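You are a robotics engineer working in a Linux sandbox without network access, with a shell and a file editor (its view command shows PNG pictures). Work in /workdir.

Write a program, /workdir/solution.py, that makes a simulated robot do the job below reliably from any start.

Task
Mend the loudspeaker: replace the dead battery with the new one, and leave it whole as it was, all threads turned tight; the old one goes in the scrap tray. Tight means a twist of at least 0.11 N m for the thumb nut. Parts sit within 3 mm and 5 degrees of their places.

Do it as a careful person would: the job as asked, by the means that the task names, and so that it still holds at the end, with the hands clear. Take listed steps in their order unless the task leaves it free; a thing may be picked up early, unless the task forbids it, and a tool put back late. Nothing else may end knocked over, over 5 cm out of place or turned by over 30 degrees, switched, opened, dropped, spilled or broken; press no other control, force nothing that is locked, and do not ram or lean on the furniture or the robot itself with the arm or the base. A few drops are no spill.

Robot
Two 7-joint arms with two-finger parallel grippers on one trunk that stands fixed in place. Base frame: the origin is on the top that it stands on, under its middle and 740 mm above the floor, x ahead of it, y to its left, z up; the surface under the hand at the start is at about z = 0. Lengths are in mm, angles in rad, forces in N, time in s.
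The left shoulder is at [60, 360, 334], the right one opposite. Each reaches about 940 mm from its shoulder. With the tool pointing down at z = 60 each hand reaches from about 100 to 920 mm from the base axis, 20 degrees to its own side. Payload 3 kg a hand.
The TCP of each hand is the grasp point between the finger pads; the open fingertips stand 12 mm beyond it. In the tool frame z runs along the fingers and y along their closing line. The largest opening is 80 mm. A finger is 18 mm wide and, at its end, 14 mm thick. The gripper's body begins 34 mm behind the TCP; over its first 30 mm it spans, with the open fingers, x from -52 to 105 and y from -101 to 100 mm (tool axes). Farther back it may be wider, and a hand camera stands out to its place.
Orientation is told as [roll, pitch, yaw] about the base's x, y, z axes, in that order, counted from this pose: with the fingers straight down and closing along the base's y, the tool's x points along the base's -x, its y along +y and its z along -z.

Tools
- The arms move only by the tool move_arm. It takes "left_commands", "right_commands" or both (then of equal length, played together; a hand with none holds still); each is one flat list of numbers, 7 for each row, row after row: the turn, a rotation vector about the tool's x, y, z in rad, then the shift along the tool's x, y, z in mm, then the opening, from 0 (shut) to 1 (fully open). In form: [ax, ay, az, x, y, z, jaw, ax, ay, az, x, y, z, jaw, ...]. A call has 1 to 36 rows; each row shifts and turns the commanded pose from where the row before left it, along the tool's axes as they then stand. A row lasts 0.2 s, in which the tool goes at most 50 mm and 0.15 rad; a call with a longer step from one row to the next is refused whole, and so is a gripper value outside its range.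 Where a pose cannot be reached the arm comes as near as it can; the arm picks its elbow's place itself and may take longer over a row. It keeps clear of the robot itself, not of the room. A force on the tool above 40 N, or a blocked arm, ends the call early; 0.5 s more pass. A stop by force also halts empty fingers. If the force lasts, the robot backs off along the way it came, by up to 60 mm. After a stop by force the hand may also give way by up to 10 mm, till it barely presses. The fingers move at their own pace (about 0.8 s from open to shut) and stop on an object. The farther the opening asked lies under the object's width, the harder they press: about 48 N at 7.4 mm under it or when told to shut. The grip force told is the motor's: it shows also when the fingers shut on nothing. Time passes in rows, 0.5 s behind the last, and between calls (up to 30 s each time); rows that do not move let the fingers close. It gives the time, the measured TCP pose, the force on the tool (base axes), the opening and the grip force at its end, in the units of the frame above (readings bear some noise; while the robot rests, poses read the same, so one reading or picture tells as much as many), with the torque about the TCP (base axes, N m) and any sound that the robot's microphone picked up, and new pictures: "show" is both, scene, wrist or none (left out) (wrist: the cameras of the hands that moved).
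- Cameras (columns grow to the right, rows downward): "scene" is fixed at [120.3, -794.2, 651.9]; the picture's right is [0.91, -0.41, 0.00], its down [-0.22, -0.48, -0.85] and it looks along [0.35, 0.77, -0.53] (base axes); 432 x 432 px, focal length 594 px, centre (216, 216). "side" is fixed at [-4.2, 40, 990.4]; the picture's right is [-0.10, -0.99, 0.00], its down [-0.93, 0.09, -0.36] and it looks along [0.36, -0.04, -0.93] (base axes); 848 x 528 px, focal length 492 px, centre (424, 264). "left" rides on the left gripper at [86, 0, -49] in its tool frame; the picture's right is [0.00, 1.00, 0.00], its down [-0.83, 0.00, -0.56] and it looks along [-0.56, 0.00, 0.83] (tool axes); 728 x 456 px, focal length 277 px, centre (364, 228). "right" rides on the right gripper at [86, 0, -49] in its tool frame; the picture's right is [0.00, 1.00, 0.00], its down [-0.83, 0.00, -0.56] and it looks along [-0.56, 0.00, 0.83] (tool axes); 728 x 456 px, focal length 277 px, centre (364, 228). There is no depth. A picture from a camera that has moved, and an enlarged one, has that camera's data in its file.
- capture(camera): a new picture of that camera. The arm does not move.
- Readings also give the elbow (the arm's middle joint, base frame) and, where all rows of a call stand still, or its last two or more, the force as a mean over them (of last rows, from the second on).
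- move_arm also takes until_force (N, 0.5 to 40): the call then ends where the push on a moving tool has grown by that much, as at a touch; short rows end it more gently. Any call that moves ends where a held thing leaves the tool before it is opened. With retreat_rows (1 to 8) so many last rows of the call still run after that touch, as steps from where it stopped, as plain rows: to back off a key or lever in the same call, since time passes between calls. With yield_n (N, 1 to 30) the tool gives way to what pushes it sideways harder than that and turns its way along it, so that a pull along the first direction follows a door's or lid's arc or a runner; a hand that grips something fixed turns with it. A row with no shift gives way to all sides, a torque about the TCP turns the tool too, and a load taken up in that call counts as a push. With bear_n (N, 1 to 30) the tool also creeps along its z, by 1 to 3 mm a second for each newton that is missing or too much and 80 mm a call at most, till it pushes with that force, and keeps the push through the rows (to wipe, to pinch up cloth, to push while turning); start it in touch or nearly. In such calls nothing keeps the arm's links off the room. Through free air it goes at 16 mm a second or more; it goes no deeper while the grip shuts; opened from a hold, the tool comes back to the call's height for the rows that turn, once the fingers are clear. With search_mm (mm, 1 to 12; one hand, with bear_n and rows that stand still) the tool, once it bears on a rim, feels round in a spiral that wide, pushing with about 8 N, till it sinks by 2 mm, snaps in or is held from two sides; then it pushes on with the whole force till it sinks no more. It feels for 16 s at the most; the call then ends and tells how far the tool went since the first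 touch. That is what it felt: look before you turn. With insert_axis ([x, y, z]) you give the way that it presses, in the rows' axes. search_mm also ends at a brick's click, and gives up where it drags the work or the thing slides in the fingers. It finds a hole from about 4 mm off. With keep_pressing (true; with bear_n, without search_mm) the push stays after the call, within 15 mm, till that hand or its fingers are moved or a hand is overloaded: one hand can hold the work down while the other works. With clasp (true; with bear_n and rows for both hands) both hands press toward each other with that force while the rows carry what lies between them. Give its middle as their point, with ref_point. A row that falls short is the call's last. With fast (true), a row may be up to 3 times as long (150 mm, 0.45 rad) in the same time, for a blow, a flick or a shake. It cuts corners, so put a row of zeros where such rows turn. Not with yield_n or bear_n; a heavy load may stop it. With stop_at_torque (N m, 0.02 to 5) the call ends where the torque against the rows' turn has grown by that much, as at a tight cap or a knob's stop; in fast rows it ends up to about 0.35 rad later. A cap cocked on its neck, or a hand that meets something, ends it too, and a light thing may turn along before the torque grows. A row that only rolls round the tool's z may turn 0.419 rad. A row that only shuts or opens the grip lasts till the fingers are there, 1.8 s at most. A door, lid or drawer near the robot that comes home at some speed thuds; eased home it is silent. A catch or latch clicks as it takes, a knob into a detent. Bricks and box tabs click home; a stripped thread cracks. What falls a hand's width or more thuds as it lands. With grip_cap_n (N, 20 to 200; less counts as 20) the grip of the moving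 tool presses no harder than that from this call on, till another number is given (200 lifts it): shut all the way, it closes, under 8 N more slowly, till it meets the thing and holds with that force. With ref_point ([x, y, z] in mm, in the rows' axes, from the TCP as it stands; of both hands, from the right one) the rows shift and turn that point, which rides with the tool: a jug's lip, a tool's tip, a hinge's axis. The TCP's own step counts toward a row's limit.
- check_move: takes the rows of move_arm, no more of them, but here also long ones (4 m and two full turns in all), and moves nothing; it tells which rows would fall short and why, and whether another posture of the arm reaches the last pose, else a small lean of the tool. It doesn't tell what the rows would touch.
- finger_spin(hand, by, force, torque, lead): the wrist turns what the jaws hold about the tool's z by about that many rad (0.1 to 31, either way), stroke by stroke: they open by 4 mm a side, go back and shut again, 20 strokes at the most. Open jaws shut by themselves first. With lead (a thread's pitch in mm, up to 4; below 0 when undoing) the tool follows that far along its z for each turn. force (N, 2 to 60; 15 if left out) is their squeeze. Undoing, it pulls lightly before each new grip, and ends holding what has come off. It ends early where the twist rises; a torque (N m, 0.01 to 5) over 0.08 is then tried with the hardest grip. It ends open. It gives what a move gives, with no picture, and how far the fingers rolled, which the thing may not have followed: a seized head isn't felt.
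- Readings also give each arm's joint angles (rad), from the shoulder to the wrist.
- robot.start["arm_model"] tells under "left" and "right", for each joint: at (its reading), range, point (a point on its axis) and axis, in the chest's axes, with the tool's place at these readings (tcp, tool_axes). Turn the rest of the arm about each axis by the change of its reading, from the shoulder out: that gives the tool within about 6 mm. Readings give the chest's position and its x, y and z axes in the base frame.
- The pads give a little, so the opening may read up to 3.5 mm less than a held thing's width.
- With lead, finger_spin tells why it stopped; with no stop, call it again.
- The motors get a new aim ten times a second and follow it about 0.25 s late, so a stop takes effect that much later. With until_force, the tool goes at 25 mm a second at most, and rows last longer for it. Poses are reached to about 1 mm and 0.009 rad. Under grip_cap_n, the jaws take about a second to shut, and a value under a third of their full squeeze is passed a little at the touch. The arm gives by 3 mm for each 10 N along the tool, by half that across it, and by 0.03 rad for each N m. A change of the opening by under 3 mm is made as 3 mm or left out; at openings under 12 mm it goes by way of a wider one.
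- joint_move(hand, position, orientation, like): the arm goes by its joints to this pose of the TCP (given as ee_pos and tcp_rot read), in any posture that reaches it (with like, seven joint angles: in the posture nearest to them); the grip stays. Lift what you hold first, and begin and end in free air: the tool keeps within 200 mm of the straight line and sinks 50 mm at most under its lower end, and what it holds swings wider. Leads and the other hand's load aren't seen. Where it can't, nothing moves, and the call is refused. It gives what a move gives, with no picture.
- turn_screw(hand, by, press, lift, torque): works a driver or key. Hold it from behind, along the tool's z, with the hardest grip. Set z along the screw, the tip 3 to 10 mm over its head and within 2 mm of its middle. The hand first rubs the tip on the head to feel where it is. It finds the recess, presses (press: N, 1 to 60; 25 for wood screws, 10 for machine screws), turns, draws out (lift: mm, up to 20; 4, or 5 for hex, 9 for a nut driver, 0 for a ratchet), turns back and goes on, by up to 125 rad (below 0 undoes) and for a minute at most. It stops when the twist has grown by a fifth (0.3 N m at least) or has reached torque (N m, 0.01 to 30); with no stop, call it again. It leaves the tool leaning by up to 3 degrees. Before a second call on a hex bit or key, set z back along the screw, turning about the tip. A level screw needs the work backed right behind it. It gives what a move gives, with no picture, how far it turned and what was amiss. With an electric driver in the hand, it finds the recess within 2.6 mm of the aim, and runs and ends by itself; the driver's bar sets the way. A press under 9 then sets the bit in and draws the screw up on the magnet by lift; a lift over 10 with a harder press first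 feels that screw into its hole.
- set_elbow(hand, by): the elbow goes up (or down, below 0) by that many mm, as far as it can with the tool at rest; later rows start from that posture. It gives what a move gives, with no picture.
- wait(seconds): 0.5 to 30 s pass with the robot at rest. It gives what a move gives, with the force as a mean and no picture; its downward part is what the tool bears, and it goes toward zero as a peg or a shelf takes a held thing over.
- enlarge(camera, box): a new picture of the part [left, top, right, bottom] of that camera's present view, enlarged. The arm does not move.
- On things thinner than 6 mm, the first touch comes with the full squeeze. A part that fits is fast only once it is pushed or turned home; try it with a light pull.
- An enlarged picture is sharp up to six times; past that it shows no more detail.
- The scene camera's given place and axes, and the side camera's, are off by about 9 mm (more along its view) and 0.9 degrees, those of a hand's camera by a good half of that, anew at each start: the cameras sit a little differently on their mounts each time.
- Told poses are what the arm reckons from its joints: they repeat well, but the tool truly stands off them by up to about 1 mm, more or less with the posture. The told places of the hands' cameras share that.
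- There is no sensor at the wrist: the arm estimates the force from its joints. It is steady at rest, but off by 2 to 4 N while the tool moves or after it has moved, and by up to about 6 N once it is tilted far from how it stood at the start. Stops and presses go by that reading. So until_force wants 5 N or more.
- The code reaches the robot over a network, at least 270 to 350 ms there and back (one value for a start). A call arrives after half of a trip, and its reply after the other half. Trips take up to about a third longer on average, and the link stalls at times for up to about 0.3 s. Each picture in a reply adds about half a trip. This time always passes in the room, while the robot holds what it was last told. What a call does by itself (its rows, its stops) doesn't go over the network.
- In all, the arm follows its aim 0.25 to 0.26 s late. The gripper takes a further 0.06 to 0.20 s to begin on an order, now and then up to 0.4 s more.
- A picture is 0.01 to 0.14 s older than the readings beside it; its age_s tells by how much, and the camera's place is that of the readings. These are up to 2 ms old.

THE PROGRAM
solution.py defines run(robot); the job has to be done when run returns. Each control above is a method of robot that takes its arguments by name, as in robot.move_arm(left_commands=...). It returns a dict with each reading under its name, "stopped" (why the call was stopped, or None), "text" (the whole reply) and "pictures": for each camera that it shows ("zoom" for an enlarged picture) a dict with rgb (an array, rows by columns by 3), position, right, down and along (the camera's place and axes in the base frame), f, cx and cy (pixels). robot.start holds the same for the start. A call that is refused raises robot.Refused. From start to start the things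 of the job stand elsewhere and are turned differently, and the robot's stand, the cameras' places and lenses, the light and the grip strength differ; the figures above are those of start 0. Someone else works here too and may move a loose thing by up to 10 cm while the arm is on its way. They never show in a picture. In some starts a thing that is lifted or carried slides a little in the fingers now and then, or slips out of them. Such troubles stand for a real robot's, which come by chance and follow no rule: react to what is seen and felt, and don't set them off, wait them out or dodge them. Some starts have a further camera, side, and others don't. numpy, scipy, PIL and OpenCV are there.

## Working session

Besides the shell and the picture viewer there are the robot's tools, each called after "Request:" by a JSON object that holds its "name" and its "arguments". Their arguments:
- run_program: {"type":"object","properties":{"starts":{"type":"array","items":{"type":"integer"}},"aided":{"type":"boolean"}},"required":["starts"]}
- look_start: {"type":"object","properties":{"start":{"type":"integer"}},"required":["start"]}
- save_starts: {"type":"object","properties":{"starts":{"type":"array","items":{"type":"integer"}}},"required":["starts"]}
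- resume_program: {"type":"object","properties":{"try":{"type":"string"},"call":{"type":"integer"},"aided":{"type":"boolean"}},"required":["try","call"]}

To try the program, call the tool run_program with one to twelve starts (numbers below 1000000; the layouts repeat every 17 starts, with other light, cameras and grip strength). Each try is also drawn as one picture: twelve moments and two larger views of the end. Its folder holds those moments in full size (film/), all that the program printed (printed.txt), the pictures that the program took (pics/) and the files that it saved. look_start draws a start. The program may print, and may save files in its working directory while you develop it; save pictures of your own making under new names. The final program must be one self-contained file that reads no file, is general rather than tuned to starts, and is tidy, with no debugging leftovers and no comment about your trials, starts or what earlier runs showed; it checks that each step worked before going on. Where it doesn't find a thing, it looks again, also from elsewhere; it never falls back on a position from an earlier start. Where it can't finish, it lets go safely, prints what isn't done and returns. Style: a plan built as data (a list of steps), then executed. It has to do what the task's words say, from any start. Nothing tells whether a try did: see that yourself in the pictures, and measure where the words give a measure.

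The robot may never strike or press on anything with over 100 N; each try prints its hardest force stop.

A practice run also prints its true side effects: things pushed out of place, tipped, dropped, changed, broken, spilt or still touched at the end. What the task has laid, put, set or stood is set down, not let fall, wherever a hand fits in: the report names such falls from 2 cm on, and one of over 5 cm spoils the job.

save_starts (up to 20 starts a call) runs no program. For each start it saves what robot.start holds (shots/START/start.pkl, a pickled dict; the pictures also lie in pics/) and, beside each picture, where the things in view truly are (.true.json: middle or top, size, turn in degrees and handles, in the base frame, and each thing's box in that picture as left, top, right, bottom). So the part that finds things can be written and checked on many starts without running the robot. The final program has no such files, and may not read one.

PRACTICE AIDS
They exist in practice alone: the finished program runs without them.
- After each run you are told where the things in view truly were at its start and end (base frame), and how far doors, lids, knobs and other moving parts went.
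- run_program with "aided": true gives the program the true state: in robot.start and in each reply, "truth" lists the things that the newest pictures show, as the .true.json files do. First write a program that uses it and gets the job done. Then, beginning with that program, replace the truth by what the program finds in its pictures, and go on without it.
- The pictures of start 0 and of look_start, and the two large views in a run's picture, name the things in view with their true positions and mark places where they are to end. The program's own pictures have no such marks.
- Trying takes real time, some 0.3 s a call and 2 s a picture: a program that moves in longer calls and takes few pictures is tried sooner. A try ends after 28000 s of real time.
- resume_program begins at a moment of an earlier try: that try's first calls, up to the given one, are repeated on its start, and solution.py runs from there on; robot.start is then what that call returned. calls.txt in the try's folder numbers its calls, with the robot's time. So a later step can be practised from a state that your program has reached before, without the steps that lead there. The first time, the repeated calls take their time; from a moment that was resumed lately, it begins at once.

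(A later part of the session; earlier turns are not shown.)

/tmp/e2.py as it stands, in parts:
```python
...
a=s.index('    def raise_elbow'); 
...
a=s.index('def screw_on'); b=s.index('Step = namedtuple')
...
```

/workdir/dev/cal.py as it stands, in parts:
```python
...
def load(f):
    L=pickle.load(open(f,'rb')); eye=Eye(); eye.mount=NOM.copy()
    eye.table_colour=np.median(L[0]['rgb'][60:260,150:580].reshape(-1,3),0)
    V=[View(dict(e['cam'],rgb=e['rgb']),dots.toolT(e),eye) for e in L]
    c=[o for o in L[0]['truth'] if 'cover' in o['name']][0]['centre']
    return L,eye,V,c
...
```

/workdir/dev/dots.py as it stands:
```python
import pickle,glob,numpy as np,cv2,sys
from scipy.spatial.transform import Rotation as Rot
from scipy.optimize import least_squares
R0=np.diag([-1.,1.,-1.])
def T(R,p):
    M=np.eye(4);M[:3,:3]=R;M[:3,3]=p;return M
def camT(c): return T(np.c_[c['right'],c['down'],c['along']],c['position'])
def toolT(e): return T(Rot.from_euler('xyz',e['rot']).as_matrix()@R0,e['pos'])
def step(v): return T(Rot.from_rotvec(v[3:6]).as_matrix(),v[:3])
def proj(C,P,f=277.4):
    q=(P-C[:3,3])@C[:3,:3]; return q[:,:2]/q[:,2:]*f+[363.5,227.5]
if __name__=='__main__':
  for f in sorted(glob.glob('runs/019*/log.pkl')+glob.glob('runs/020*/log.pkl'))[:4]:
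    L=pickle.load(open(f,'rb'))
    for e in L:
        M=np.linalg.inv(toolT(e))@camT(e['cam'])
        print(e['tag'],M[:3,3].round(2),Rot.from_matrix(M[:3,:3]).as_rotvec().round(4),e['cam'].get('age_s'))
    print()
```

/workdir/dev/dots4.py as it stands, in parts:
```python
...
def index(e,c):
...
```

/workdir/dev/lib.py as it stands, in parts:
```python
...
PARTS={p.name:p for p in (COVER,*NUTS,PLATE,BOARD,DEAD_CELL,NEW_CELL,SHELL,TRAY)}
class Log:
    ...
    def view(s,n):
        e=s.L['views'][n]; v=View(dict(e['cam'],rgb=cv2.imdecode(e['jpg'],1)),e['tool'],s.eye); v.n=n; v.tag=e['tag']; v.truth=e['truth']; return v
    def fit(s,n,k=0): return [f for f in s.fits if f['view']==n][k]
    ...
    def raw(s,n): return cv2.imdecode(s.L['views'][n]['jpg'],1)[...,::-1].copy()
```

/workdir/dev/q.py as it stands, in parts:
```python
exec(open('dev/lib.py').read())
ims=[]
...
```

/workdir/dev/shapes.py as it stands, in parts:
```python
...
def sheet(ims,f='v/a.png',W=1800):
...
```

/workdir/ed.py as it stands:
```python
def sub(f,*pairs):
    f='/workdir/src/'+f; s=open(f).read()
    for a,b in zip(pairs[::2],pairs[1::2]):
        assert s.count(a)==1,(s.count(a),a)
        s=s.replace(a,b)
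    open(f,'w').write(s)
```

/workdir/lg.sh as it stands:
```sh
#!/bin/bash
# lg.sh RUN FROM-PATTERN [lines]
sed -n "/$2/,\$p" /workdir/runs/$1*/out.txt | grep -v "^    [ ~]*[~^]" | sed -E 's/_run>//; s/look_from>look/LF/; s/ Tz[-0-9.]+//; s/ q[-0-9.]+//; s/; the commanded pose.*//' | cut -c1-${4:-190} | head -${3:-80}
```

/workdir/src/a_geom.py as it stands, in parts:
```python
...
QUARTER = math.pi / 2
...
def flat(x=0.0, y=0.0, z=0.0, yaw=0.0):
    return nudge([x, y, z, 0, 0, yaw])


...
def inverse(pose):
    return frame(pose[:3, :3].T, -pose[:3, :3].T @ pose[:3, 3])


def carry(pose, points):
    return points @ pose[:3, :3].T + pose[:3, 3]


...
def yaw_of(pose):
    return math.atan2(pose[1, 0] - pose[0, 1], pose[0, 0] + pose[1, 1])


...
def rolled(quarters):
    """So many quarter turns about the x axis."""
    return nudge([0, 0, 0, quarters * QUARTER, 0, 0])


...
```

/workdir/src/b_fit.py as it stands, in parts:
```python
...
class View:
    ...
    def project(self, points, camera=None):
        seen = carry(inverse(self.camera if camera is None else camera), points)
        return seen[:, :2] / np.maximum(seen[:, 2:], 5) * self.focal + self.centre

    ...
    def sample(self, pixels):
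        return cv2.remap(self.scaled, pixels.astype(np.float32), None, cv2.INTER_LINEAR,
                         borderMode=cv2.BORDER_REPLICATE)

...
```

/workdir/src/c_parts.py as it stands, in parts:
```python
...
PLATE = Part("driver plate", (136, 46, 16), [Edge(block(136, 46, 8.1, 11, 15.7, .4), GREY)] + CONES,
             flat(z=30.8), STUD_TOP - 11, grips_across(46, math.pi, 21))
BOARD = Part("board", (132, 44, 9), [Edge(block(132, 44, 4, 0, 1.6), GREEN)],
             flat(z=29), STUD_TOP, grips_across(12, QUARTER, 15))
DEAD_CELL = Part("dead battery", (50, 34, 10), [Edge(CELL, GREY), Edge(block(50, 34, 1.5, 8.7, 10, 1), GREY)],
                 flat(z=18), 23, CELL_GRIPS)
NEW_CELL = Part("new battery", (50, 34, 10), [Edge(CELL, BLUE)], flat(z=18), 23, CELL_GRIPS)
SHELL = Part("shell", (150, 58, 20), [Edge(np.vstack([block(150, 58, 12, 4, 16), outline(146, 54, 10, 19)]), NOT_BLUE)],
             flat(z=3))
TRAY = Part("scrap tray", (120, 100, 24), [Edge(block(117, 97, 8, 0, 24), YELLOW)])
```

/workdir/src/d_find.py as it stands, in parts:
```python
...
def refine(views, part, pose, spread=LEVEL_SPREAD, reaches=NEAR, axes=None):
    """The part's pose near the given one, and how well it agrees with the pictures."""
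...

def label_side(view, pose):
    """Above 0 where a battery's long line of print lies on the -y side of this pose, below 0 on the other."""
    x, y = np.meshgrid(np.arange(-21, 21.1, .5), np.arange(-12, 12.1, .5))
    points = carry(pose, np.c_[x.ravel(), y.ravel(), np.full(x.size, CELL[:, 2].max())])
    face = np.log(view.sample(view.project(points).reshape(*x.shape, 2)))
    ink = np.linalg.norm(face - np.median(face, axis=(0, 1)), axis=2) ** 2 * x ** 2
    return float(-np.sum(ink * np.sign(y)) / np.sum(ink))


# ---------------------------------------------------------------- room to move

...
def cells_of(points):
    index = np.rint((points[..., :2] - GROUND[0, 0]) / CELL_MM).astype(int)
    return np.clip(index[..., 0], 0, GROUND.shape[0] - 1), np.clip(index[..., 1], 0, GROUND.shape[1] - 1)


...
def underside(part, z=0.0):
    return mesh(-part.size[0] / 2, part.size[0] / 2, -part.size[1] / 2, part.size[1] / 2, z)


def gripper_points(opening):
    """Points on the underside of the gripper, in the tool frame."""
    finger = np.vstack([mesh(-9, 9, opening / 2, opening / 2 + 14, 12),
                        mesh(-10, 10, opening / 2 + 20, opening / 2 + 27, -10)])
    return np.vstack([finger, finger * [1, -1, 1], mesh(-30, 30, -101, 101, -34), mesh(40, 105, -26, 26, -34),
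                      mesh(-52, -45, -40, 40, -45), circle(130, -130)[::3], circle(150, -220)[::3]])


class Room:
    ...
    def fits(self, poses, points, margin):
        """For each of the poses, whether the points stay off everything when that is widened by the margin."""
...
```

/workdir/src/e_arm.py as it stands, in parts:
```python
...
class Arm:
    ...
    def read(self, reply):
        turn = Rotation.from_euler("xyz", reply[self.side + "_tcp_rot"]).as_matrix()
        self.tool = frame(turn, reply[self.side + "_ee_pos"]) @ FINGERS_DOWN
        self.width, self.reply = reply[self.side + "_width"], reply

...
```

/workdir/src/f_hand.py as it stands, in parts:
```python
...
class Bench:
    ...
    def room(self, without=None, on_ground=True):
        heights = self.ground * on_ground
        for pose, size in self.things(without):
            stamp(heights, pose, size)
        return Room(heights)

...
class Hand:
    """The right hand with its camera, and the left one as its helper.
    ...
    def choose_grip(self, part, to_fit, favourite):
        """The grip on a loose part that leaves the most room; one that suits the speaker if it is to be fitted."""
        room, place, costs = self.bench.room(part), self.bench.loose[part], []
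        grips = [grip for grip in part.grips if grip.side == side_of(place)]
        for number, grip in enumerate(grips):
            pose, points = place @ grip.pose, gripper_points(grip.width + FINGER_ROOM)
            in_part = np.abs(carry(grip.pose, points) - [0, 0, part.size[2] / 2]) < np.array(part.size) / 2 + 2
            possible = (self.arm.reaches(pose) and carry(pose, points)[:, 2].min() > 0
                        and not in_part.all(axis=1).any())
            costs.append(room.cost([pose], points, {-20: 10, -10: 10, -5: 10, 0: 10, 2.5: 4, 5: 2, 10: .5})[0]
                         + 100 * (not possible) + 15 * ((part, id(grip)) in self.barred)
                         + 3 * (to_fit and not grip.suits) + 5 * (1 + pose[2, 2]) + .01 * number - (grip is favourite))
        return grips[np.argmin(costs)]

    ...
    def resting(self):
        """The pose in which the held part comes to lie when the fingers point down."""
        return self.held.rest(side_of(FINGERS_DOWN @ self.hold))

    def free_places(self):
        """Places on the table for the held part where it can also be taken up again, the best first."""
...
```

```bash
cd /workdir && for s in 37 42 44; do ./lg.sh 030_start$s "== flip driver" 900 170 | grep -E "==|While|tri |CRASH|Error|stopped in row [0-9]*: [^T]|reach" | head -40; done
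```

```text
== flip driver plate
#118 t413 flip>lay_aside>touch_down>lower>LF (251.4 317.2 108.1 | 90.8 t17.2) d[1.0, 0.2, 38.7] F[-0.7, -1.1, -2.8] w45.1 right hand out of reach, approached as far as th
== recover driver plate
     tri v46 driver plate (359.3 -125.4 15.3 | 12.4 t95.3) a0.25 TRUE [([490.0, -102.0, 8.0], -89.0, 180, [0.0, 16.0])]
     tri v46 driver plate (278.8 141.8 2.1 | 87.4 t113.9) a0.57 TRUE [([490.0, -102.0, 8.0], -89.0, 180, [0.0, 16.0])]
     tri v49 driver plate (289.9 104.7 19.0 | 90.0 t122.3) a0.26 TRUE []
While the driver plate is nowhere to be seen
     tri v52 driver plate (359.2 -125.7 15.8 | 12.2 t95.2) a0.24 TRUE [([490.0, -102.0, 8.0], -89.0, 180, [0.0, 16.0])]
     tri v52 driver plate (278.8 140.0 2.9 | 87.2 t115.5) a0.55 TRUE [([490.0, -102.0, 8.0], -89.0, 180, [0.0, 16.0])]
     tri v55 driver plate (289.9 149.2 19.5 | 90.2 t122.5) a0.28 TRUE []
While the driver plate is nowhere to be seen
== flip board
While the fingers met something on their way to the board
== flip cover
== recover cover
     tri v71 cover (204.1 124.7 19.3 | 90.6 t0.4) a0.99 TRUE [([205.0, 124.0, 21.0], -89.0, 180, [0.0, 41.0])]
     tri v74 cover (204.7 124.4 21.6 | 90.5 t0.3) a0.98 TRUE [([205.0, 124.0, 21.0], -89.0, 180, [0.0, 41.0])]
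== flip new battery
#202 t757 flip>LF (237.4 290.4 103.0 | 0.5 t0.2) d[0.1, 0.5, 29.5] F[0.3, 0.3, -0.5] w79.7 right hand out of reach, approached as far as the arm can: row 10 (row 10: the 
While a pose was out of reach
== flip driver plate
== recover driver plate
     tri v56 driver plate None a0.00 TRUE [([309.0, 352.0, 8.0], -89.0, 180, [0.0, 16.0])]
     tri v56 driver plate (352.9 39.5 56.7 | 88.2 t77.0) a0.47 TRUE [([309.0, 352.0, 8.0], -89.0, 180, [0.0, 16.0])]
     tri v59 driver plate (348.3 44.6 19.6 | 90.0 t64.1) a0.33 TRUE [([309.0, 352.0, 8.0], -89.0, 180, [0.0, 16.0])]
While the driver plate is nowhere to be seen
     tri v62 driver plate None a0.00 TRUE [([309.0, 352.0, 8.0], -89.0, 180, [0.0, 16.0])]
     tri v62 driver plate (352.4 37.7 56.6 | 88.8 t76.7) a0.46 TRUE [([309.0, 352.0, 8.0], -89.0, 180, [0.0, 16.0])]
     tri v65 driver plate (347.3 4.5 20.0 | 89.9 t60.1) a0.27 TRUE [([309.0, 352.0, 8.0], -89.0, 180, [0.0, 16.0])]
While the driver plate is nowhere to be seen
== flip board
While the fingers met something on their way to the board
== flip cover
== recover cover
     tri v81 cover (205.3 36.6 20.1 | 90.6 t0.6) a1.00 TRUE [([205.0, 36.0, 21.0], -89.0, 180, [0.0, 41.0])]
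     tri v84 cover (205.4 35.7 21.2 | 90.5 t0.1) a0.95 TRUE [([205.0, 36.0, 21.0], -89.0, 180, [0.0, 41.0])]
== flip new battery
#220 t828 flip>turn_over>LF (188.5 138.2 66.9 | 0.7 t0.3) d[-111.1, 246.3, -241.3] F[-1.0, 1.0, -1.0] w0.3 stopped in row 5: the held thing left the tool
While the new battery slipped out of the fingers
== flip driver plate
== recover driver plate
     tri v56 driver plate None a0.00 TRUE [([236.0, -43.0, 8.0], -179.0, 180, [0.0, 16.0])]
     tri v56 driver plate (353.9 185.6 43.7 | 81.4 t76.2) a0.43 TRUE [([236.0, -43.0, 8.0], -179.0, 180, [0.0, 16.0])]
     tri v59 driver plate (349.1 207.0 21.3 | 90.7 t65.7) a0.26 TRUE []
While the driver plate is nowhere to be seen
     tri v62 driver plate None a0.00 TRUE [([236.0, -43.0, 8.0], -179.0, 180, [0.0, 16.0])]
     tri v62 driver plate (278.1 212.5 22.0 | 92.7 t90.0) a0.45 TRUE [([236.0, -43.0, 8.0], -179.0, 180, [0.0, 16.0])]
     tri v65 driver plate (287.6 207.0 20.5 | 90.4 t114.6) a0.37 TRUE []
While the driver plate is nowhere to be seen
== flip board
#151 t560 flip>LF (233.4 363.9 299.7 | 0.1 t0.1) d[-0.4, 0.0, 227.5] F[-0.8, 2.3, -0.4] w79.9 right hand out of reach, approached as far as the arm can: row 30 (row 30: t
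While a pose was out of reach
== flip cover
== recover cover
     tri v80 cover (206.5 185.0 19.9 | 90.0 t0.7) a0.99 TRUE [([206.0, 185.0, 21.0], -90.0, 180, [0.0, 41.0])]
     tri v83 cover (205.6 185.3 21.1 | 89.9 t0.1) a1.00 TRUE [([206.0, 185.0, 21.0], -90.0, 180, [0.0, 41.0])]
== flip new battery
== recover new battery
     tri v113 new battery (205.7 38.6 6.8 | 90.9 t21.7) a0.91 TRUE [([206.0, 37.0, 5.0], -90.0, 180, [0.0, 10.0])]
     tri v116 new battery (205.7 37.9 4.9 | 89.9 t1.4) a0.72 TRUE [([206.0, 37.0, 5.0], -90.0, 180, [0.0, 10.0])]
```

```bash
cd /workdir && for s in 42 44; do grep -m1 -B2 -A14 "While trying" runs/030_start$s/out.txt | grep -v spot | sed -E 's/look_from>look/LF/; s/ Tz[-0-9.]+//' | cut -c1-170; done; python - <<'E'
exec(open('dev/lib.py').read())
for r in ('030_start42','030_start37'):
    L=Log(r); last=None
    for n,e in enumerate(L.L['views']):
        for o in e['truth'] or []:
            if o['name']=='leaflet' and o['centre'][1]>-300 and (o['centre'],o['yaw'])!=last: last=(o['centre'],o['yaw']); print(r,n,e['call'],e['tag'],last)
ims=[]
def cut(L,n,name,r=95):
    v=L.view(n); o=[o for o in v.truth if name in o['name'] and 'centre' in o][0]; q=v.project(np.array([o['centre']])+np.array([[r,r,0],[-r,r,0],[r,-r,0],[-r,-r,0]])); a=np.clip(q.min(0),0,v.size-2).astype(int); b=np.clip(q.max(0),a+2,v.size).astype(int)
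    im=L.raw(n)[a[1]:b[1],a[0]:b[0]]; s=420/max(im.shape[:2]); return cv2.resize(im,None,fx=s,fy=s,interpolation=cv2.INTER_CUBIC)
A,B,C=Log('030_start37'),Log('030_start42'),Log('030_start44')
ims=[cut(A,45,'plate',70),cut(A,43,'plate',70),cut(A,46,'plate'),cut(C,55,'plate',70),cut(A,74,'cover',70),cut(A,75,'cover',70),cut(A,8,'cover',70),cut(C,116,'new battery',35)]
sheet(ims)
E
```

```text
     fit v33 board (318.2 29.4 29.0 | -89.8 t0.0) -> (318.4 29.3 28.7 | -89.8 t0.3) a0.74 TRUE [318.0, 29.0] -89.0 0 z29.0
#95 t333 _run>remove>lay_aside>touch_down>lower>LF (269.3 199.9 76.9 | 107.0 t0.3) d[35.3, -120.5, 6.3] F[-1.1, 1.2, -0.3] w0.0 q0.5 stopped in row 18: the held thing lef
While trying to take out the board: the board slipped out of the fingers.
#96 t340 _run>survey>LF (339.0 -65.6 360.7 | 90.1 t17.1) d[1.0, 0.2, 0.7] F[-0.1, 1.8, -3.1] w80.0 q0.4
#97 t344 _run>recover>locate>LF (300.2 166.8 320.3 | 90.1 t17.1) d[0.2, 0.1, 0.3] F[0.3, -1.3, -0.6] w80.0 q0.7
#98 t346 _run>recover>locate>LF (300.3 256.3 319.8 | 90.1 t17.1) d[0.3, -0.4, -0.2] F[-0.1, -0.5, -2.6] w80.0 q0.6
#99 t349 _run>recover>locate>LF (350.3 76.2 319.6 | 90.0 t17.1) d[0.3, -0.5, -0.4] F[-0.3, -0.2, -1.5] w80.0 q0.6
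     tri v35 board (277.9 186.1 6.8 | 13.3 t5.8) a0.80 TRUE [([278.0, 185.0, 11.0], 13.0, 6, [0.0, 22.0])]
#100 t353 _run>recover>locate>look_round>LF (278.8 185.8 96.7 | 89.8 t0.2) d[0.9, -0.3, -0.1] F[0.3, -0.5, -0.8] w80.0 q0.5
#101 t358 _run>recover>locate>look_round>LF (278.3 186.4 97.3 | -0.1 t0.2) d[0.4, 0.3, 0.5] F[-0.6, 0.7, -0.6] w80.0 q0.2
#102 t364 _run>recover>locate>look_round>LF (278.5 185.9 97.0 | -179.8 t0.1) d[0.6, -0.2, 0.2] F[-0.6, -0.1, -0.7] w80.0 q0.8
#21 t61 _run>remove>unclip (317.8 230.9 51.8 | 89.8 t0.2) d[-0.1, 0.4, -0.2] F[0.1, 0.7, -0.2] w57.4 q0.1
#22 t63 _run>remove>lay_aside>touch_down>lower>LF (317.9 230.9 92.5 | 89.9 t0.3) d[112.5, 45.1, 11.5] F[0.5, 1.1, -0.2] w0.7 q0.1 stopped in row 4: the held thing left th
While trying to take off the cover: the cover slipped out of the fingers.
#23 t69 _run>survey>LF (338.1 134.2 360.3 | 90.1 t17.1) d[0.2, -0.3, 0.3] F[-0.9, 1.2, -0.6] w79.5 q0.2
#24 t72 _run>recover>locate>LF (317.2 197.8 320.2 | 90.1 t17.2) d[-0.2, -0.3, 0.2] F[0.4, 1.6, 0.2] w79.5 q0.1
#25 t74 _run>recover>locate>LF (317.4 287.8 319.8 | 90.1 t17.1) d[0.0, -0.3, -0.2] F[-1.1, 0.2, 0.2] w79.5 q0.2
#26 t77 _run>recover>locate>LF (367.8 108.0 320.1 | 90.1 t17.1) d[0.4, -0.1, 0.1] F[0.0, 1.4, -0.2] w79.5 q0.1
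     tri v11 cover (318.2 230.5 39.7 | 90.1 t2.0) a0.98 TRUE [([318.0, 230.0, 41.0], -90.0, 0, [20.0, 61.0])]
#27 t82 _run>recover>locate>look_round>LF (318.1 230.1 129.6 | 89.9 t0.2) d[-0.1, -0.4, -0.1] F[-0.5, 1.6, -0.4] w79.5 q0.2
#28 t87 _run>recover>locate>look_round>LF (318.0 230.3 129.9 | -150.0 t0.2) d[-0.2, -0.2, 0.2] F[0.4, 1.5, 0.7] w79.5 q0.5
#29 t95 _run>recover>locate>look_round>LF (317.8 230.1 129.9 | -30.0 t0.0) d[-0.4, -0.4, 0.2] F[-0.4, 2.5, -0.4] w79.5 q-0.2
     tri v14 cover (317.9 230.5 40.3 | 90.0 t0.2) a1.00 TRUE [([318.0, 230.0, 41.0], -90.0, 0, [20.0, 61.0])]
     cheat ([318.0, 230.0, 41.0], -90.0, 0, [20.0, 61.0]) False
     grip 1 0 False
#30 t101 _run>recover>set_right>inspect>LF (318.3 229.7 105.9 | 89.8 t0.0) d[0.4, -0.8, -0.2] F[0.7, 1.1, 0.4] w79.5 q0.1
030_start42 0 3 _run>map_bench>find_speaker>look_from>look ([523.0, 60.0, 133.0], -88.0)
030_start42 43 107 _run>recover>set_right>lay_aside>touch_down>lower>look_from>look ([526.0, 71.0, 133.0], -88.0)
030_start42 44 112 _run>recover>set_right>lay_aside>look ([528.0, 81.0, 133.0], -87.0)
030_start37 1 4 _run>map_bench>look_from>look ([583.0, 198.0, 133.0], -93.0)
030_start37 61 141 _run>survey>look_from>look ([585.0, 198.0, 133.0], -93.0)
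```

View /workdir/v/a.png

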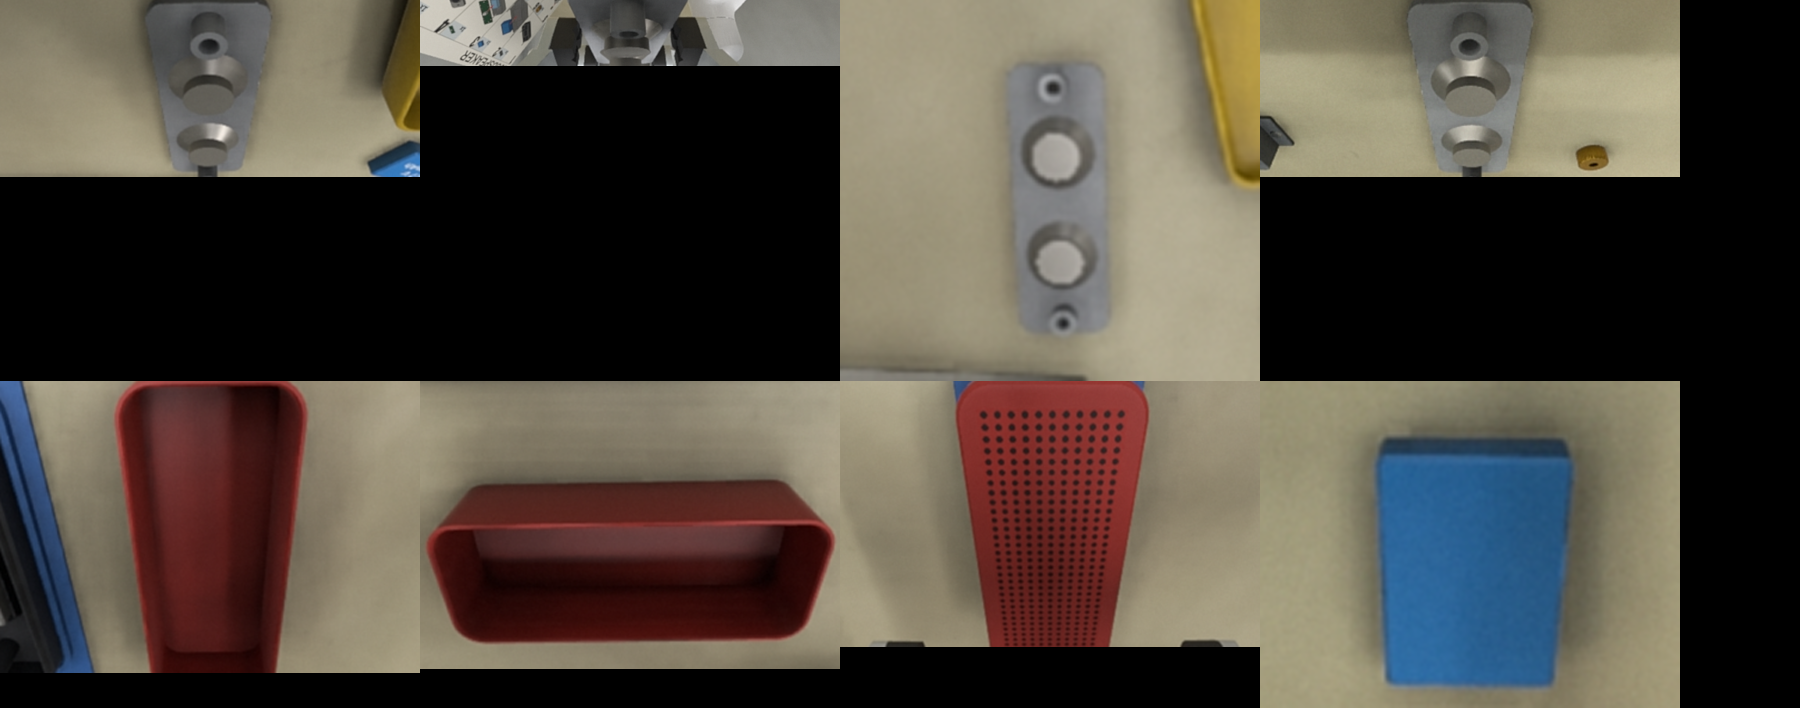

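```bash
cd /workdir && grep -E "^#(10[5-9]|11[0-2]) " runs/030_start42/out.txt | sed -E 's/look_from>look/LF/; s/_run>recover>set_right>//' | cut -c1-200; python - <<'E'
exec(open('dev/lib.py').read())
L=Log('030_start42'); g=L.L['ground'].astype(float)
im=cv2.applyColorMap((g/290*255).astype(np.uint8),cv2.COLORMAP_JET)
for n,tag,aim,tool,q,st in L.L['moves']:
    if n in (106,107,110):
        for p in carry(tool,gripper_points(22)):
            r,c=cells_of(p); im[r,c]=(255,255,255)
print([ (o['name'],o.get('size')) for o in L.view(0).truth if o['name']=='leaflet'])
sheet([cv2.resize(im[::-1,::-1],None,fx=1.6,fy=1.6,interpolation=0),L.raw(43)])
E
```

```text
#105 t375 grasp>look (278.5 185.4 18.1 | -167.7 t29.8) d[-0.1, 0.2, 0.3] F[-0.2, -2.0, -0.6] Tz0.12 w42.6 q0.4
#106 t383 lay_aside>touch_down>lower>LF (426.5 -119.3 276.2 | 121.2 t32.6) d[0.0, -0.0, -1.2] F[-0.4, -1.5, -0.9] Tz0.20 w42.6 q0.5
#107 t387 lay_aside>touch_down>lower>LF (489.9 -249.2 66.1 | 91.1 t34.1) d[0.1, 0.5, -1.3] F[-0.7, -2.1, -1.9] Tz0.06 w42.6 q0.3
#108 t390 lay_aside>touch_down>lower (489.9 -248.8 55.3 | 91.1 t34.1) d[0.1, 0.9, 47.9] F[0.1, -0.5, -0.7] Tz0.05 w42.6 q0.3 stopped in row 7: TOUCH
#109 t395 lay_aside>touch_down>lower (490.4 -250.0 15.6 | 91.0 t34.1) d[0.6, -0.3, 8.2] F[0.0, -0.3, -1.6] Tz0.09 w42.6 q0.2 stopped in row 22: TOUCH
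#110 t396 lay_aside>touch_down>lower (490.2 -249.5 15.5 | 91.1 t34.1) d[0.4, 0.2, 8.1] F[-0.2, -0.3, -0.7] Tz0.10 w42.6 q0.2 the right wrist leant on something, up to 4 N stopped in row 3: TOUCH
#111 t398 lay_aside>let_go (490.2 -249.6 15.5 | 91.1 t34.1) d[0.4, 0.1, -0.0] F[-0.4, -0.6, -1.1] Tz0.09 w52.8 q0.2
#112 t399 lay_aside>look (489.8 -249.9 74.9 | 91.1 t34.0) d[-0.0, -0.2, -0.6] F[-0.9, -2.0, -0.3] Tz0.17 w52.8 q0.3
[('leaflet', [420.0, 193.0, 265.0])]
```

View /workdir/v/a.png

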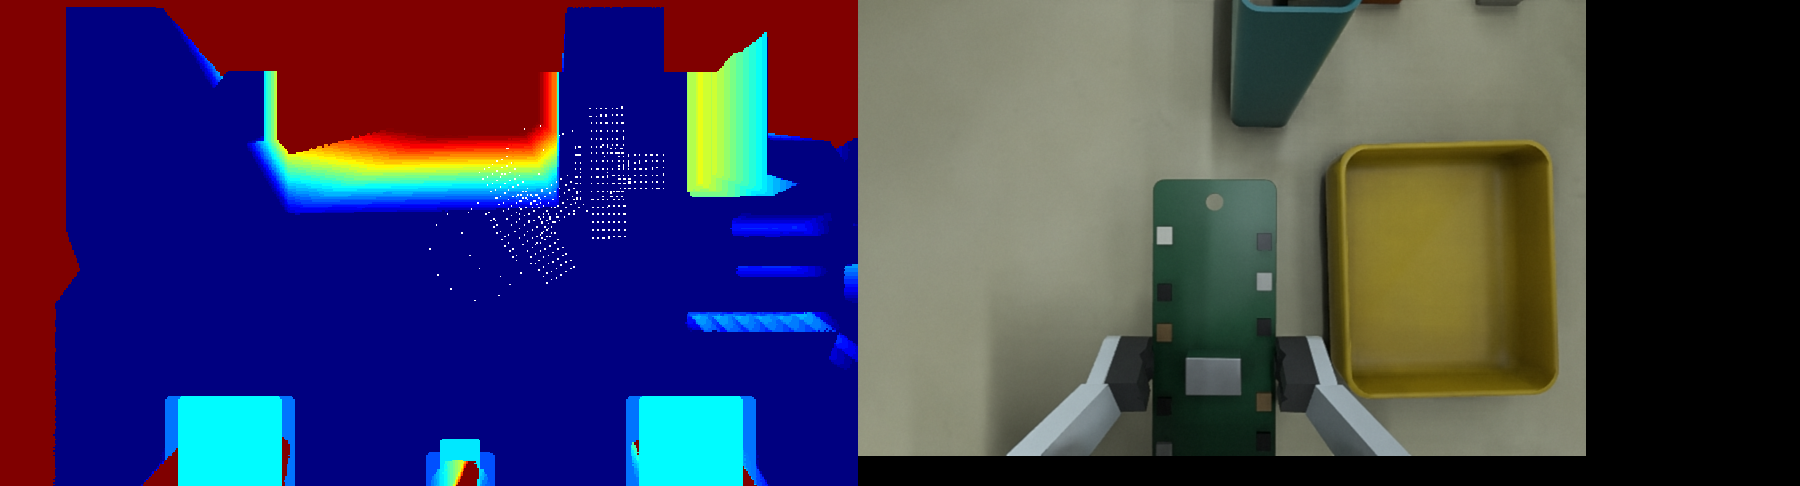

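```bash
cd /workdir && cat > dev/q.py <<'E'
exec(open('dev/lib.py').read())
L=Log('030_start42'); _s=pickle.load(open('shots/0/start.pkl','rb'))
class R: start=_s
h=Hand(R); b=h.bench; b.ground=L.L['ground'].astype(np.float32); b.speaker=flat(318,30,0,-QUARTER); b.stack=[SHELL,DEAD_CELL]
for f in L.fits:
    if f['view']<43 and ('lay_aside>' in f['tag'] or f['tag'].endswith('lay_aside')) and 'lower' not in f['tag']: b.loose[PARTS[f['part']]]=f['pose']
b.loose[TRAY]=flat(381,-280,0,np.radians(93)); b.loose[NEW_CELL]=flat(226,200,0,np.radians(66))
print({p.name:v[:2,3].round() for p,v in b.loose.items()})
f=L.fit(42); h.held=BOARD; h.hold=inverse(L.view(42).tool)@f['pose']; h.arm.aim=L.view(42).tool; h.arm.width=42.6
P=h.free_places(); room=b.room(); holds=[h.resting()@inverse(h.hold),BOARD.grips[0].pose]
for p in P[:60:6]:
    print(p[:2,3],round(math.degrees(yaw_of(p))),[bool(room.fits([p],underside(BOARD),m)[0]) for m in (7.5,15,25,35)],[[bool(room.fits([p@g],gripper_points(52),m)[0]) for m in (2.5,10,20)] for g in holds])
print(len(P)); p=flat(490,-250,0,-QUARTER); q=carry(p@holds[0],gripper_points(52))[-24:]; print(np.c_[q,room.heights[cells_of(q)]].round())
E
python dev/q.py
```

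```text
{'cover': array([205.,  36.]), 'right nut': array([311., 231.]), 'left nut': array([ 325., -160.]), 'driver plate': array([310., 350.]), 'scrap tray': array([ 381., -280.]), 'new battery': array([226., 200.])}
[ 490. -250.] -90 [True, True, True, False] [[False, False, False], [False, False, False]]
[220. 350.] 90 [True, True, True, True] [[False, False, False], [True, False, False]]
[190. 320.] 90 [True, True, True, False] [[False, False, False], [False, False, False]]
[190. 350.] 90 [True, True, True, False] [[False, False, False], [False, False, False]]
[ 490. -250.] 90 [True, True, True, False] [[False, False, False], [False, False, False]]
[400. -70.] -90 [True, False, False, False] [[False, False, False], [False, False, False]]
[ 400. -130.] -90 [True, False, False, False] [[False, False, False], [False, False, False]]
[205. 305.] 90 [True, False, False, False] [[False, False, False], [False, False, False]]
[325. 215.] 0 [False, False, False, False] [[True, False, False], [False, False, False]]
[310.  35.] 0 [False, False, False, False] [[False, False, False], [False, False, False]]
1294
[[ 490. -231.  156.    0.]
 [ 454. -222.  150.    0.]
 [ 430. -198.  134.    0.]
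 [ 424. -177.  120.    0.]
 [ 435. -147.  100.    0.]
 [ 464. -127.   86.   88.]
 [ 489. -123.   84.  152.]
 [ 525. -132.   90.  200.]
 [ 549. -156.  106.    0.]
 [ 554. -177.  120.    0.]
 [ 544. -207.  140.    0.]
 [ 515. -226.  154.    0.]
 [ 490. -189.  237.    0.]
 [ 448. -178.  230.    0.]
 [ 420. -151.  211.    0.]
 [ 414. -127.  195.    0.]
 [ 427.  -92.  171.    0.]
 [ 460.  -69.  156.   80.]
 [ 489.  -64.  153.  152.]
 [ 531.  -75.  160.  248.]
 [ 558. -102.  178.  290.]
 [ 564. -126.  195.  280.]
 [ 552. -161.  218.    0.]
 [ 518. -184.  233.    0.]]
```

```bash
cd /workdir && python - <<'E'
from ed import sub
sub('f_hand.py','''            in_part = np.abs(carry(grip.pose, points) - [0, 0, part.size[2] / 2]) < np.array(part.size) / 2 + 2
''','''            body = carry(grip.pose, points[points[:, 2] < 0])
            in_part = np.abs(body - [0, 0, part.size[2] / 2]) < np.array(part.size) / 2 + 2
''')
s=open('src/d_find.py').read()
a=s.index('def label_side'); b=s.index('# ---------------------------------------------------------------- room')
s=s[:a]+'''def face_of(view, part, pose):
    """The pattern on a part's top, in the part's own frame and without the shading."""
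    x, y = np.meshgrid(*[np.linspace(-1, 1, int(1.5 * size)) * (size / 2 - 3) for size in part.size[:2]])
    points = carry(pose, np.c_[x.ravel(), y.ravel(), np.full(x.size, part.edges[0].points[:, 2].max())])
    face = np.log(view.sample(view.project(points).reshape(*x.shape, 2)))
    return cv2.GaussianBlur(face, (0, 0), .8) - cv2.GaussianBlur(face, (0, 0), 8)


def label_side(face):
    """Above 0 where a battery's long line of print lies on the -y side, below 0 on the other."""
    x, y = np.meshgrid(np.linspace(-1, 1, face.shape[1]), np.linspace(-1, 1, face.shape[0]))
    ink = np.sum(face ** 2, axis=2) * x ** 2 * (np.abs(y) < .85)
    return float(-np.sum(ink * np.sign(y)) / np.sum(ink))


def resemblance(face, known):
    return float(cv2.matchTemplate(face, known[3:-3, 3:-3], cv2.TM_CCOEFF_NORMED).max())


'''+s[b:]
open('src/d_find.py','w').write(s)
E
cat > dev/t_face.py <<'E'
exec(open('dev/lib.py').read())
from collections import defaultdict
R=defaultdict(list); LS=[]
NAMES={'cover':'grille cover','driver plate':'driver plate','board':'amplifier board','new battery':'new battery'}
for d in sorted(glob.glob('runs/02[358]*')+glob.glob('runs/03*')):
    L=Log(d[5:]); known={}
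    for f in L.fits:
        if f['part'] in NAMES and f['tag'].split('>')[-1] in ('inspect','inspect_speaker') and f['agreement']>.55:
            part=PARTS[f['part']]; v=L.view(f['view']); t=[o for o in v.truth if o['name']==NAMES[f['part']] and 'centre' in o]
            if not t: continue
            up=(t[0].get('tilt') or 0)<60; p=f['pose']
            if p[2,2]<0: p=p@part.middle@rolled(2)@inverse(part.middle)
            if part not in known: 
                known[part]=face_of(v,part,p)
                if part is NEW_CELL: LS.append(round(label_side(known[part])*np.sign(math.cos(yaw_of(p)-math.radians(t[0]['yaw']))),2))
                continue
            fc=face_of(v,part,p); a,b=resemblance(fc,known[part]),resemblance(fc[::-1,::-1].copy(),known[part])
            R[part.name,up].append((round(max(a,b),2),round(min(a,b),2)))
    for n,e in enumerate(L.L['views']):
        if 'look_round' in e['tag'] or e['tag'].endswith('lay_aside>look'):
            for nm,tn in NAMES.items():
                t=[o for o in e['truth'] if o['name']==tn and 'centre' in o]; part=PARTS[nm]
                if t and part in known and math.dist(t[0]['centre'][:2],e['tool'][:2,3])<50:
                    t=t[0]; v=L.view(n); tilt=t.get('tilt') or 0
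                    if 3<tilt<170: continue
                    z=t['foot_top_z'][0]-(10.7 if part is PLATE and tilt>90 else 0); E=part.edges
                    if tilt>90: part.edges=E[:1]
                    p,ag=refine([v],part,flat(*t['centre'][:2],z,math.radians(t['yaw']))); part.edges=E
                    fc=face_of(v,part,p); a,b=resemblance(fc,known[part]),resemblance(fc[::-1,::-1].copy(),known[part])
                    R[part.name+' other',tilt<60].append((round(max(a,b),2),round(min(a,b),2)))
for k in sorted(R):
    a=np.array(R[k]); print(k,len(a),'best',np.percentile(a[:,0],[0,10,50,100]).round(2),'diff',np.percentile(a[:,0]-a[:,1],[0,10,50,100]).round(2))
print(LS)
E
python dev/t_face.py
```

```text
('board', True) 25 best [0.46 0.68 0.87 0.99] diff [0.08 0.26 0.42 0.5 ]
('board other', True) 13 best [0.55 0.82 0.87 0.88] diff [0.06 0.37 0.4  0.43]
('cover', False) 4 best [0.14 0.14 0.16 0.17] diff [0.01 0.01 0.02 0.05]
('cover', True) 22 best [0.81 0.82 0.96 0.99] diff [0.07 0.08 0.12 0.18]
('cover other', False) 16 best [0.08 0.09 0.12 0.2 ] diff [0.   0.   0.01 0.06]
('cover other', True) 22 best [0.83 0.88 0.93 0.98] diff [0.01 0.08 0.11 0.14]
('driver plate', True) 72 best [0.74 0.78 0.86 0.99] diff [0.01 0.03 0.05 0.19]
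('driver plate other', False) 3 best [0.01 0.02 0.05 0.1 ] diff [0.03 0.03 0.04 0.07]
('driver plate other', True) 13 best [0.73 0.75 0.78 0.79] diff [0.01 0.02 0.04 0.07]
('new battery', False) 2 best [0.07 0.07 0.08 0.1 ] diff [0.01 0.02 0.05 0.09]
('new battery', True) 27 best [0.59 0.82 0.98 1.  ] diff [0.29 0.53 0.69 1.01]
('new battery other', False) 8 best [0.05 0.06 0.1  0.22] diff [0.01 0.02 0.07 0.15]
('new battery other', True) 10 best [0.72 0.82 0.96 0.98] diff [0.41 0.54 0.68 0.71]
[0.63, 0.63, 0.68, 0.64, 0.63, 0.57, 0.63, 0.62, 0.64, 0.63, 0.63, 0.64, 0.49]
```

```bash
cd /workdir && ls -la . src dev && wc -l src/*.py && cat build.sh mk.sh lg.sh ed.py
```

```text
.:
total 128
drwxr-xr-x 10 agent agent  4096 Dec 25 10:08 .
drwxr-xr-x 22 root  root   4096 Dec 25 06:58 ..
-rwxr-xr-x  1 agent agent   234 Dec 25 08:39 build.sh
drwxr-xr-x  2 agent agent  4096 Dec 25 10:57 dev
-rw-r--r--  1 agent agent   199 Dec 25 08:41 ed.py
-rwxr-xr-x  1 agent agent   257 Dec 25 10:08 lg.sh
-rw-r--r--  1 agent agent   570 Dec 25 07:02 lst.py
-rwxr-xr-x  1 agent agent   105 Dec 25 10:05 mk.sh
drwxr-xr-x  2 agent agent  4096 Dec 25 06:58 pics
drwxr-xr-x 62 agent agent  4096 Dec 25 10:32 runs
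drwxr-xr-x 19 agent agent  4096 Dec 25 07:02 shots
-rw-r--r--  1 agent agent 69301 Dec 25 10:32 solution.py
drwxr-xr-x  2 agent agent  4096 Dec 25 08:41 src
drwxr-xr-x  2 agent agent  4096 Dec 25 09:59 src_025
drwxr-xr-x  3 agent agent  4096 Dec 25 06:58 start0
drwxr-xr-x  2 agent agent  4096 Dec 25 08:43 v

dev:
total 152
drwxr-xr-x  2 agent agent 4096 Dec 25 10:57 .
drwxr-xr-x 10 agent agent 4096 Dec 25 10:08 ..
-rw-r--r--  1 agent agent 2478 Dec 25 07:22 base.py
-rw-r--r--  1 agent agent 2555 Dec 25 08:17 cal.py
-rw-r--r--  1 agent agent  850 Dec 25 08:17 cal2.py
-rw-r--r--  1 agent agent 1060 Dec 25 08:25 cal3.py
-rw-r--r--  1 agent agent  966 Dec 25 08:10 chroma.py
-rw-r--r--  1 agent agent 3407 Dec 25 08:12 dotcal.pkl
-rw-r--r--  1 agent agent  403 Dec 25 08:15 dotcal0.pkl
-rw-r--r--  1 agent agent  855 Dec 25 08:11 dots.py
-rw-r--r--  1 agent agent 1435 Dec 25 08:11 dots2.py
-rw-r--r--  1 agent agent 2419 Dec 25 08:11 dots3.py
-rw-r--r--  1 agent agent 2389 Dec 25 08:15 dots4.py
-rw-r--r--  1 agent agent 1798 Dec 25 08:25 edgecal.pkl
-rw-r--r--  1 agent agent  665 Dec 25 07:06 grid.py
-rw-r--r--  1 agent agent 1385 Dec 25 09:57 ik.py
-rw-r--r--  1 agent agent  594 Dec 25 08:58 kin.py
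-rw-r--r--  1 agent agent  637 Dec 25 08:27 lay.py
-rw-r--r--  1 agent agent 2159 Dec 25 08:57 lib.py
-rw-r--r--  1 agent agent 1601 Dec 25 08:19 old.py
-rw-r--r--  1 agent agent 1136 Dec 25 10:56 q.py
-rw-r--r--  1 agent agent 2792 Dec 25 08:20 shapes.py
-rw-r--r--  1 agent agent  207 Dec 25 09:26 t1.py
-rw-r--r--  1 agent agent  456 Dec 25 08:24 t2.py
-rw-r--r--  1 agent agent  613 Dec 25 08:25 t3.py
-rw-r--r--  1 agent agent  234 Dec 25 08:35 t_b.py
-rw-r--r--  1 agent agent 2251 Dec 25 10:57 t_face.py
-rw-r--r--  1 agent agent 2003 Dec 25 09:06 t_find.py
-rw-r--r--  1 agent agent  538 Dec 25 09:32 t_nut.py
-rw-r--r--  1 agent agent 1227 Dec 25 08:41 t_park.py
-rw-r--r--  1 agent agent  600 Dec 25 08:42 t_post.py
-rw-r--r--  1 agent agent  597 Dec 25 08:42 t_post2.py
-rw-r--r--  1 agent agent  431 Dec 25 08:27 t_s.py
-rw-r--r--  1 agent agent  830 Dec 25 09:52 t_shell.py
-rw-r--r--  1 agent agent  329 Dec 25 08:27 t_show.py
-rw-r--r--  1 agent agent  518 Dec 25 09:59 t_slide.py
-rw-r--r--  1 agent agent 1027 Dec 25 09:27 x1.py
-rw-r--r--  1 agent agent 1983 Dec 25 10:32 x2.py

src:
total 92
drwxr-xr-x  2 agent agent  4096 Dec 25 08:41 .
drwxr-xr-x 10 agent agent  4096 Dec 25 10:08 ..
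-rw-r--r--  1 agent agent  3150 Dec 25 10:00 a_geom.py
-rw-r--r--  1 agent agent  7069 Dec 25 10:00 b_fit.py
-rw-r--r--  1 agent agent  4287 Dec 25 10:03 c_parts.py
-rw-r--r--  1 agent agent 10645 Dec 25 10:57 d_find.py
-rw-r--r--  1 agent agent  6128 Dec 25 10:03 e_arm.py
-rw-r--r--  1 agent agent 21027 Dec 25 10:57 f_hand.py
-rw-r--r--  1 agent agent 11154 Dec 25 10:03 g_job.py
-rw-r--r--  1 agent agent  4326 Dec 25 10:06 z_debug.py
  108 src/a_geom.py
  138 src/b_fit.py
   69 src/c_parts.py
  212 src/d_find.py
  120 src/e_arm.py
  392 src/f_hand.py
  281 src/g_job.py
   57 src/z_debug.py
 1377 total
#!/bin/bash
cd /workdir
if [ "$1" = final ]; then cat src/[a-g]_*.py > solution.py; else cat src/[a-g]_*.py src/z_debug.py > solution.py; fi
python -m pyflakes solution.py 2>/dev/null; python -c "import solution" && wc -l solution.py
#!/bin/bash
cd /workdir; cat src/[a-g]_*.py src/z_debug.py $1 > solution.py; python -c "import solution"
#!/bin/bash
# lg.sh RUN FROM-PATTERN [lines]
sed -n "/$2/,\$p" /workdir/runs/$1*/out.txt | grep -v "^    [ ~]*[~^]" | sed -E 's/_run>//; s/look_from>look/LF/; s/ Tz[-0-9.]+//; s/ q[-0-9.]+//; s/; the commanded pose.*//' | cut -c1-${4:-190} | head -${3:-80}
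def sub(f,*pairs):
    f='/workdir/src/'+f; s=open(f).read()
    for a,b in zip(pairs[::2],pairs[1::2]):
        assert s.count(a)==1,(s.count(a),a)
        s=s.replace(a,b)
    open(f,'w').write(s)
```

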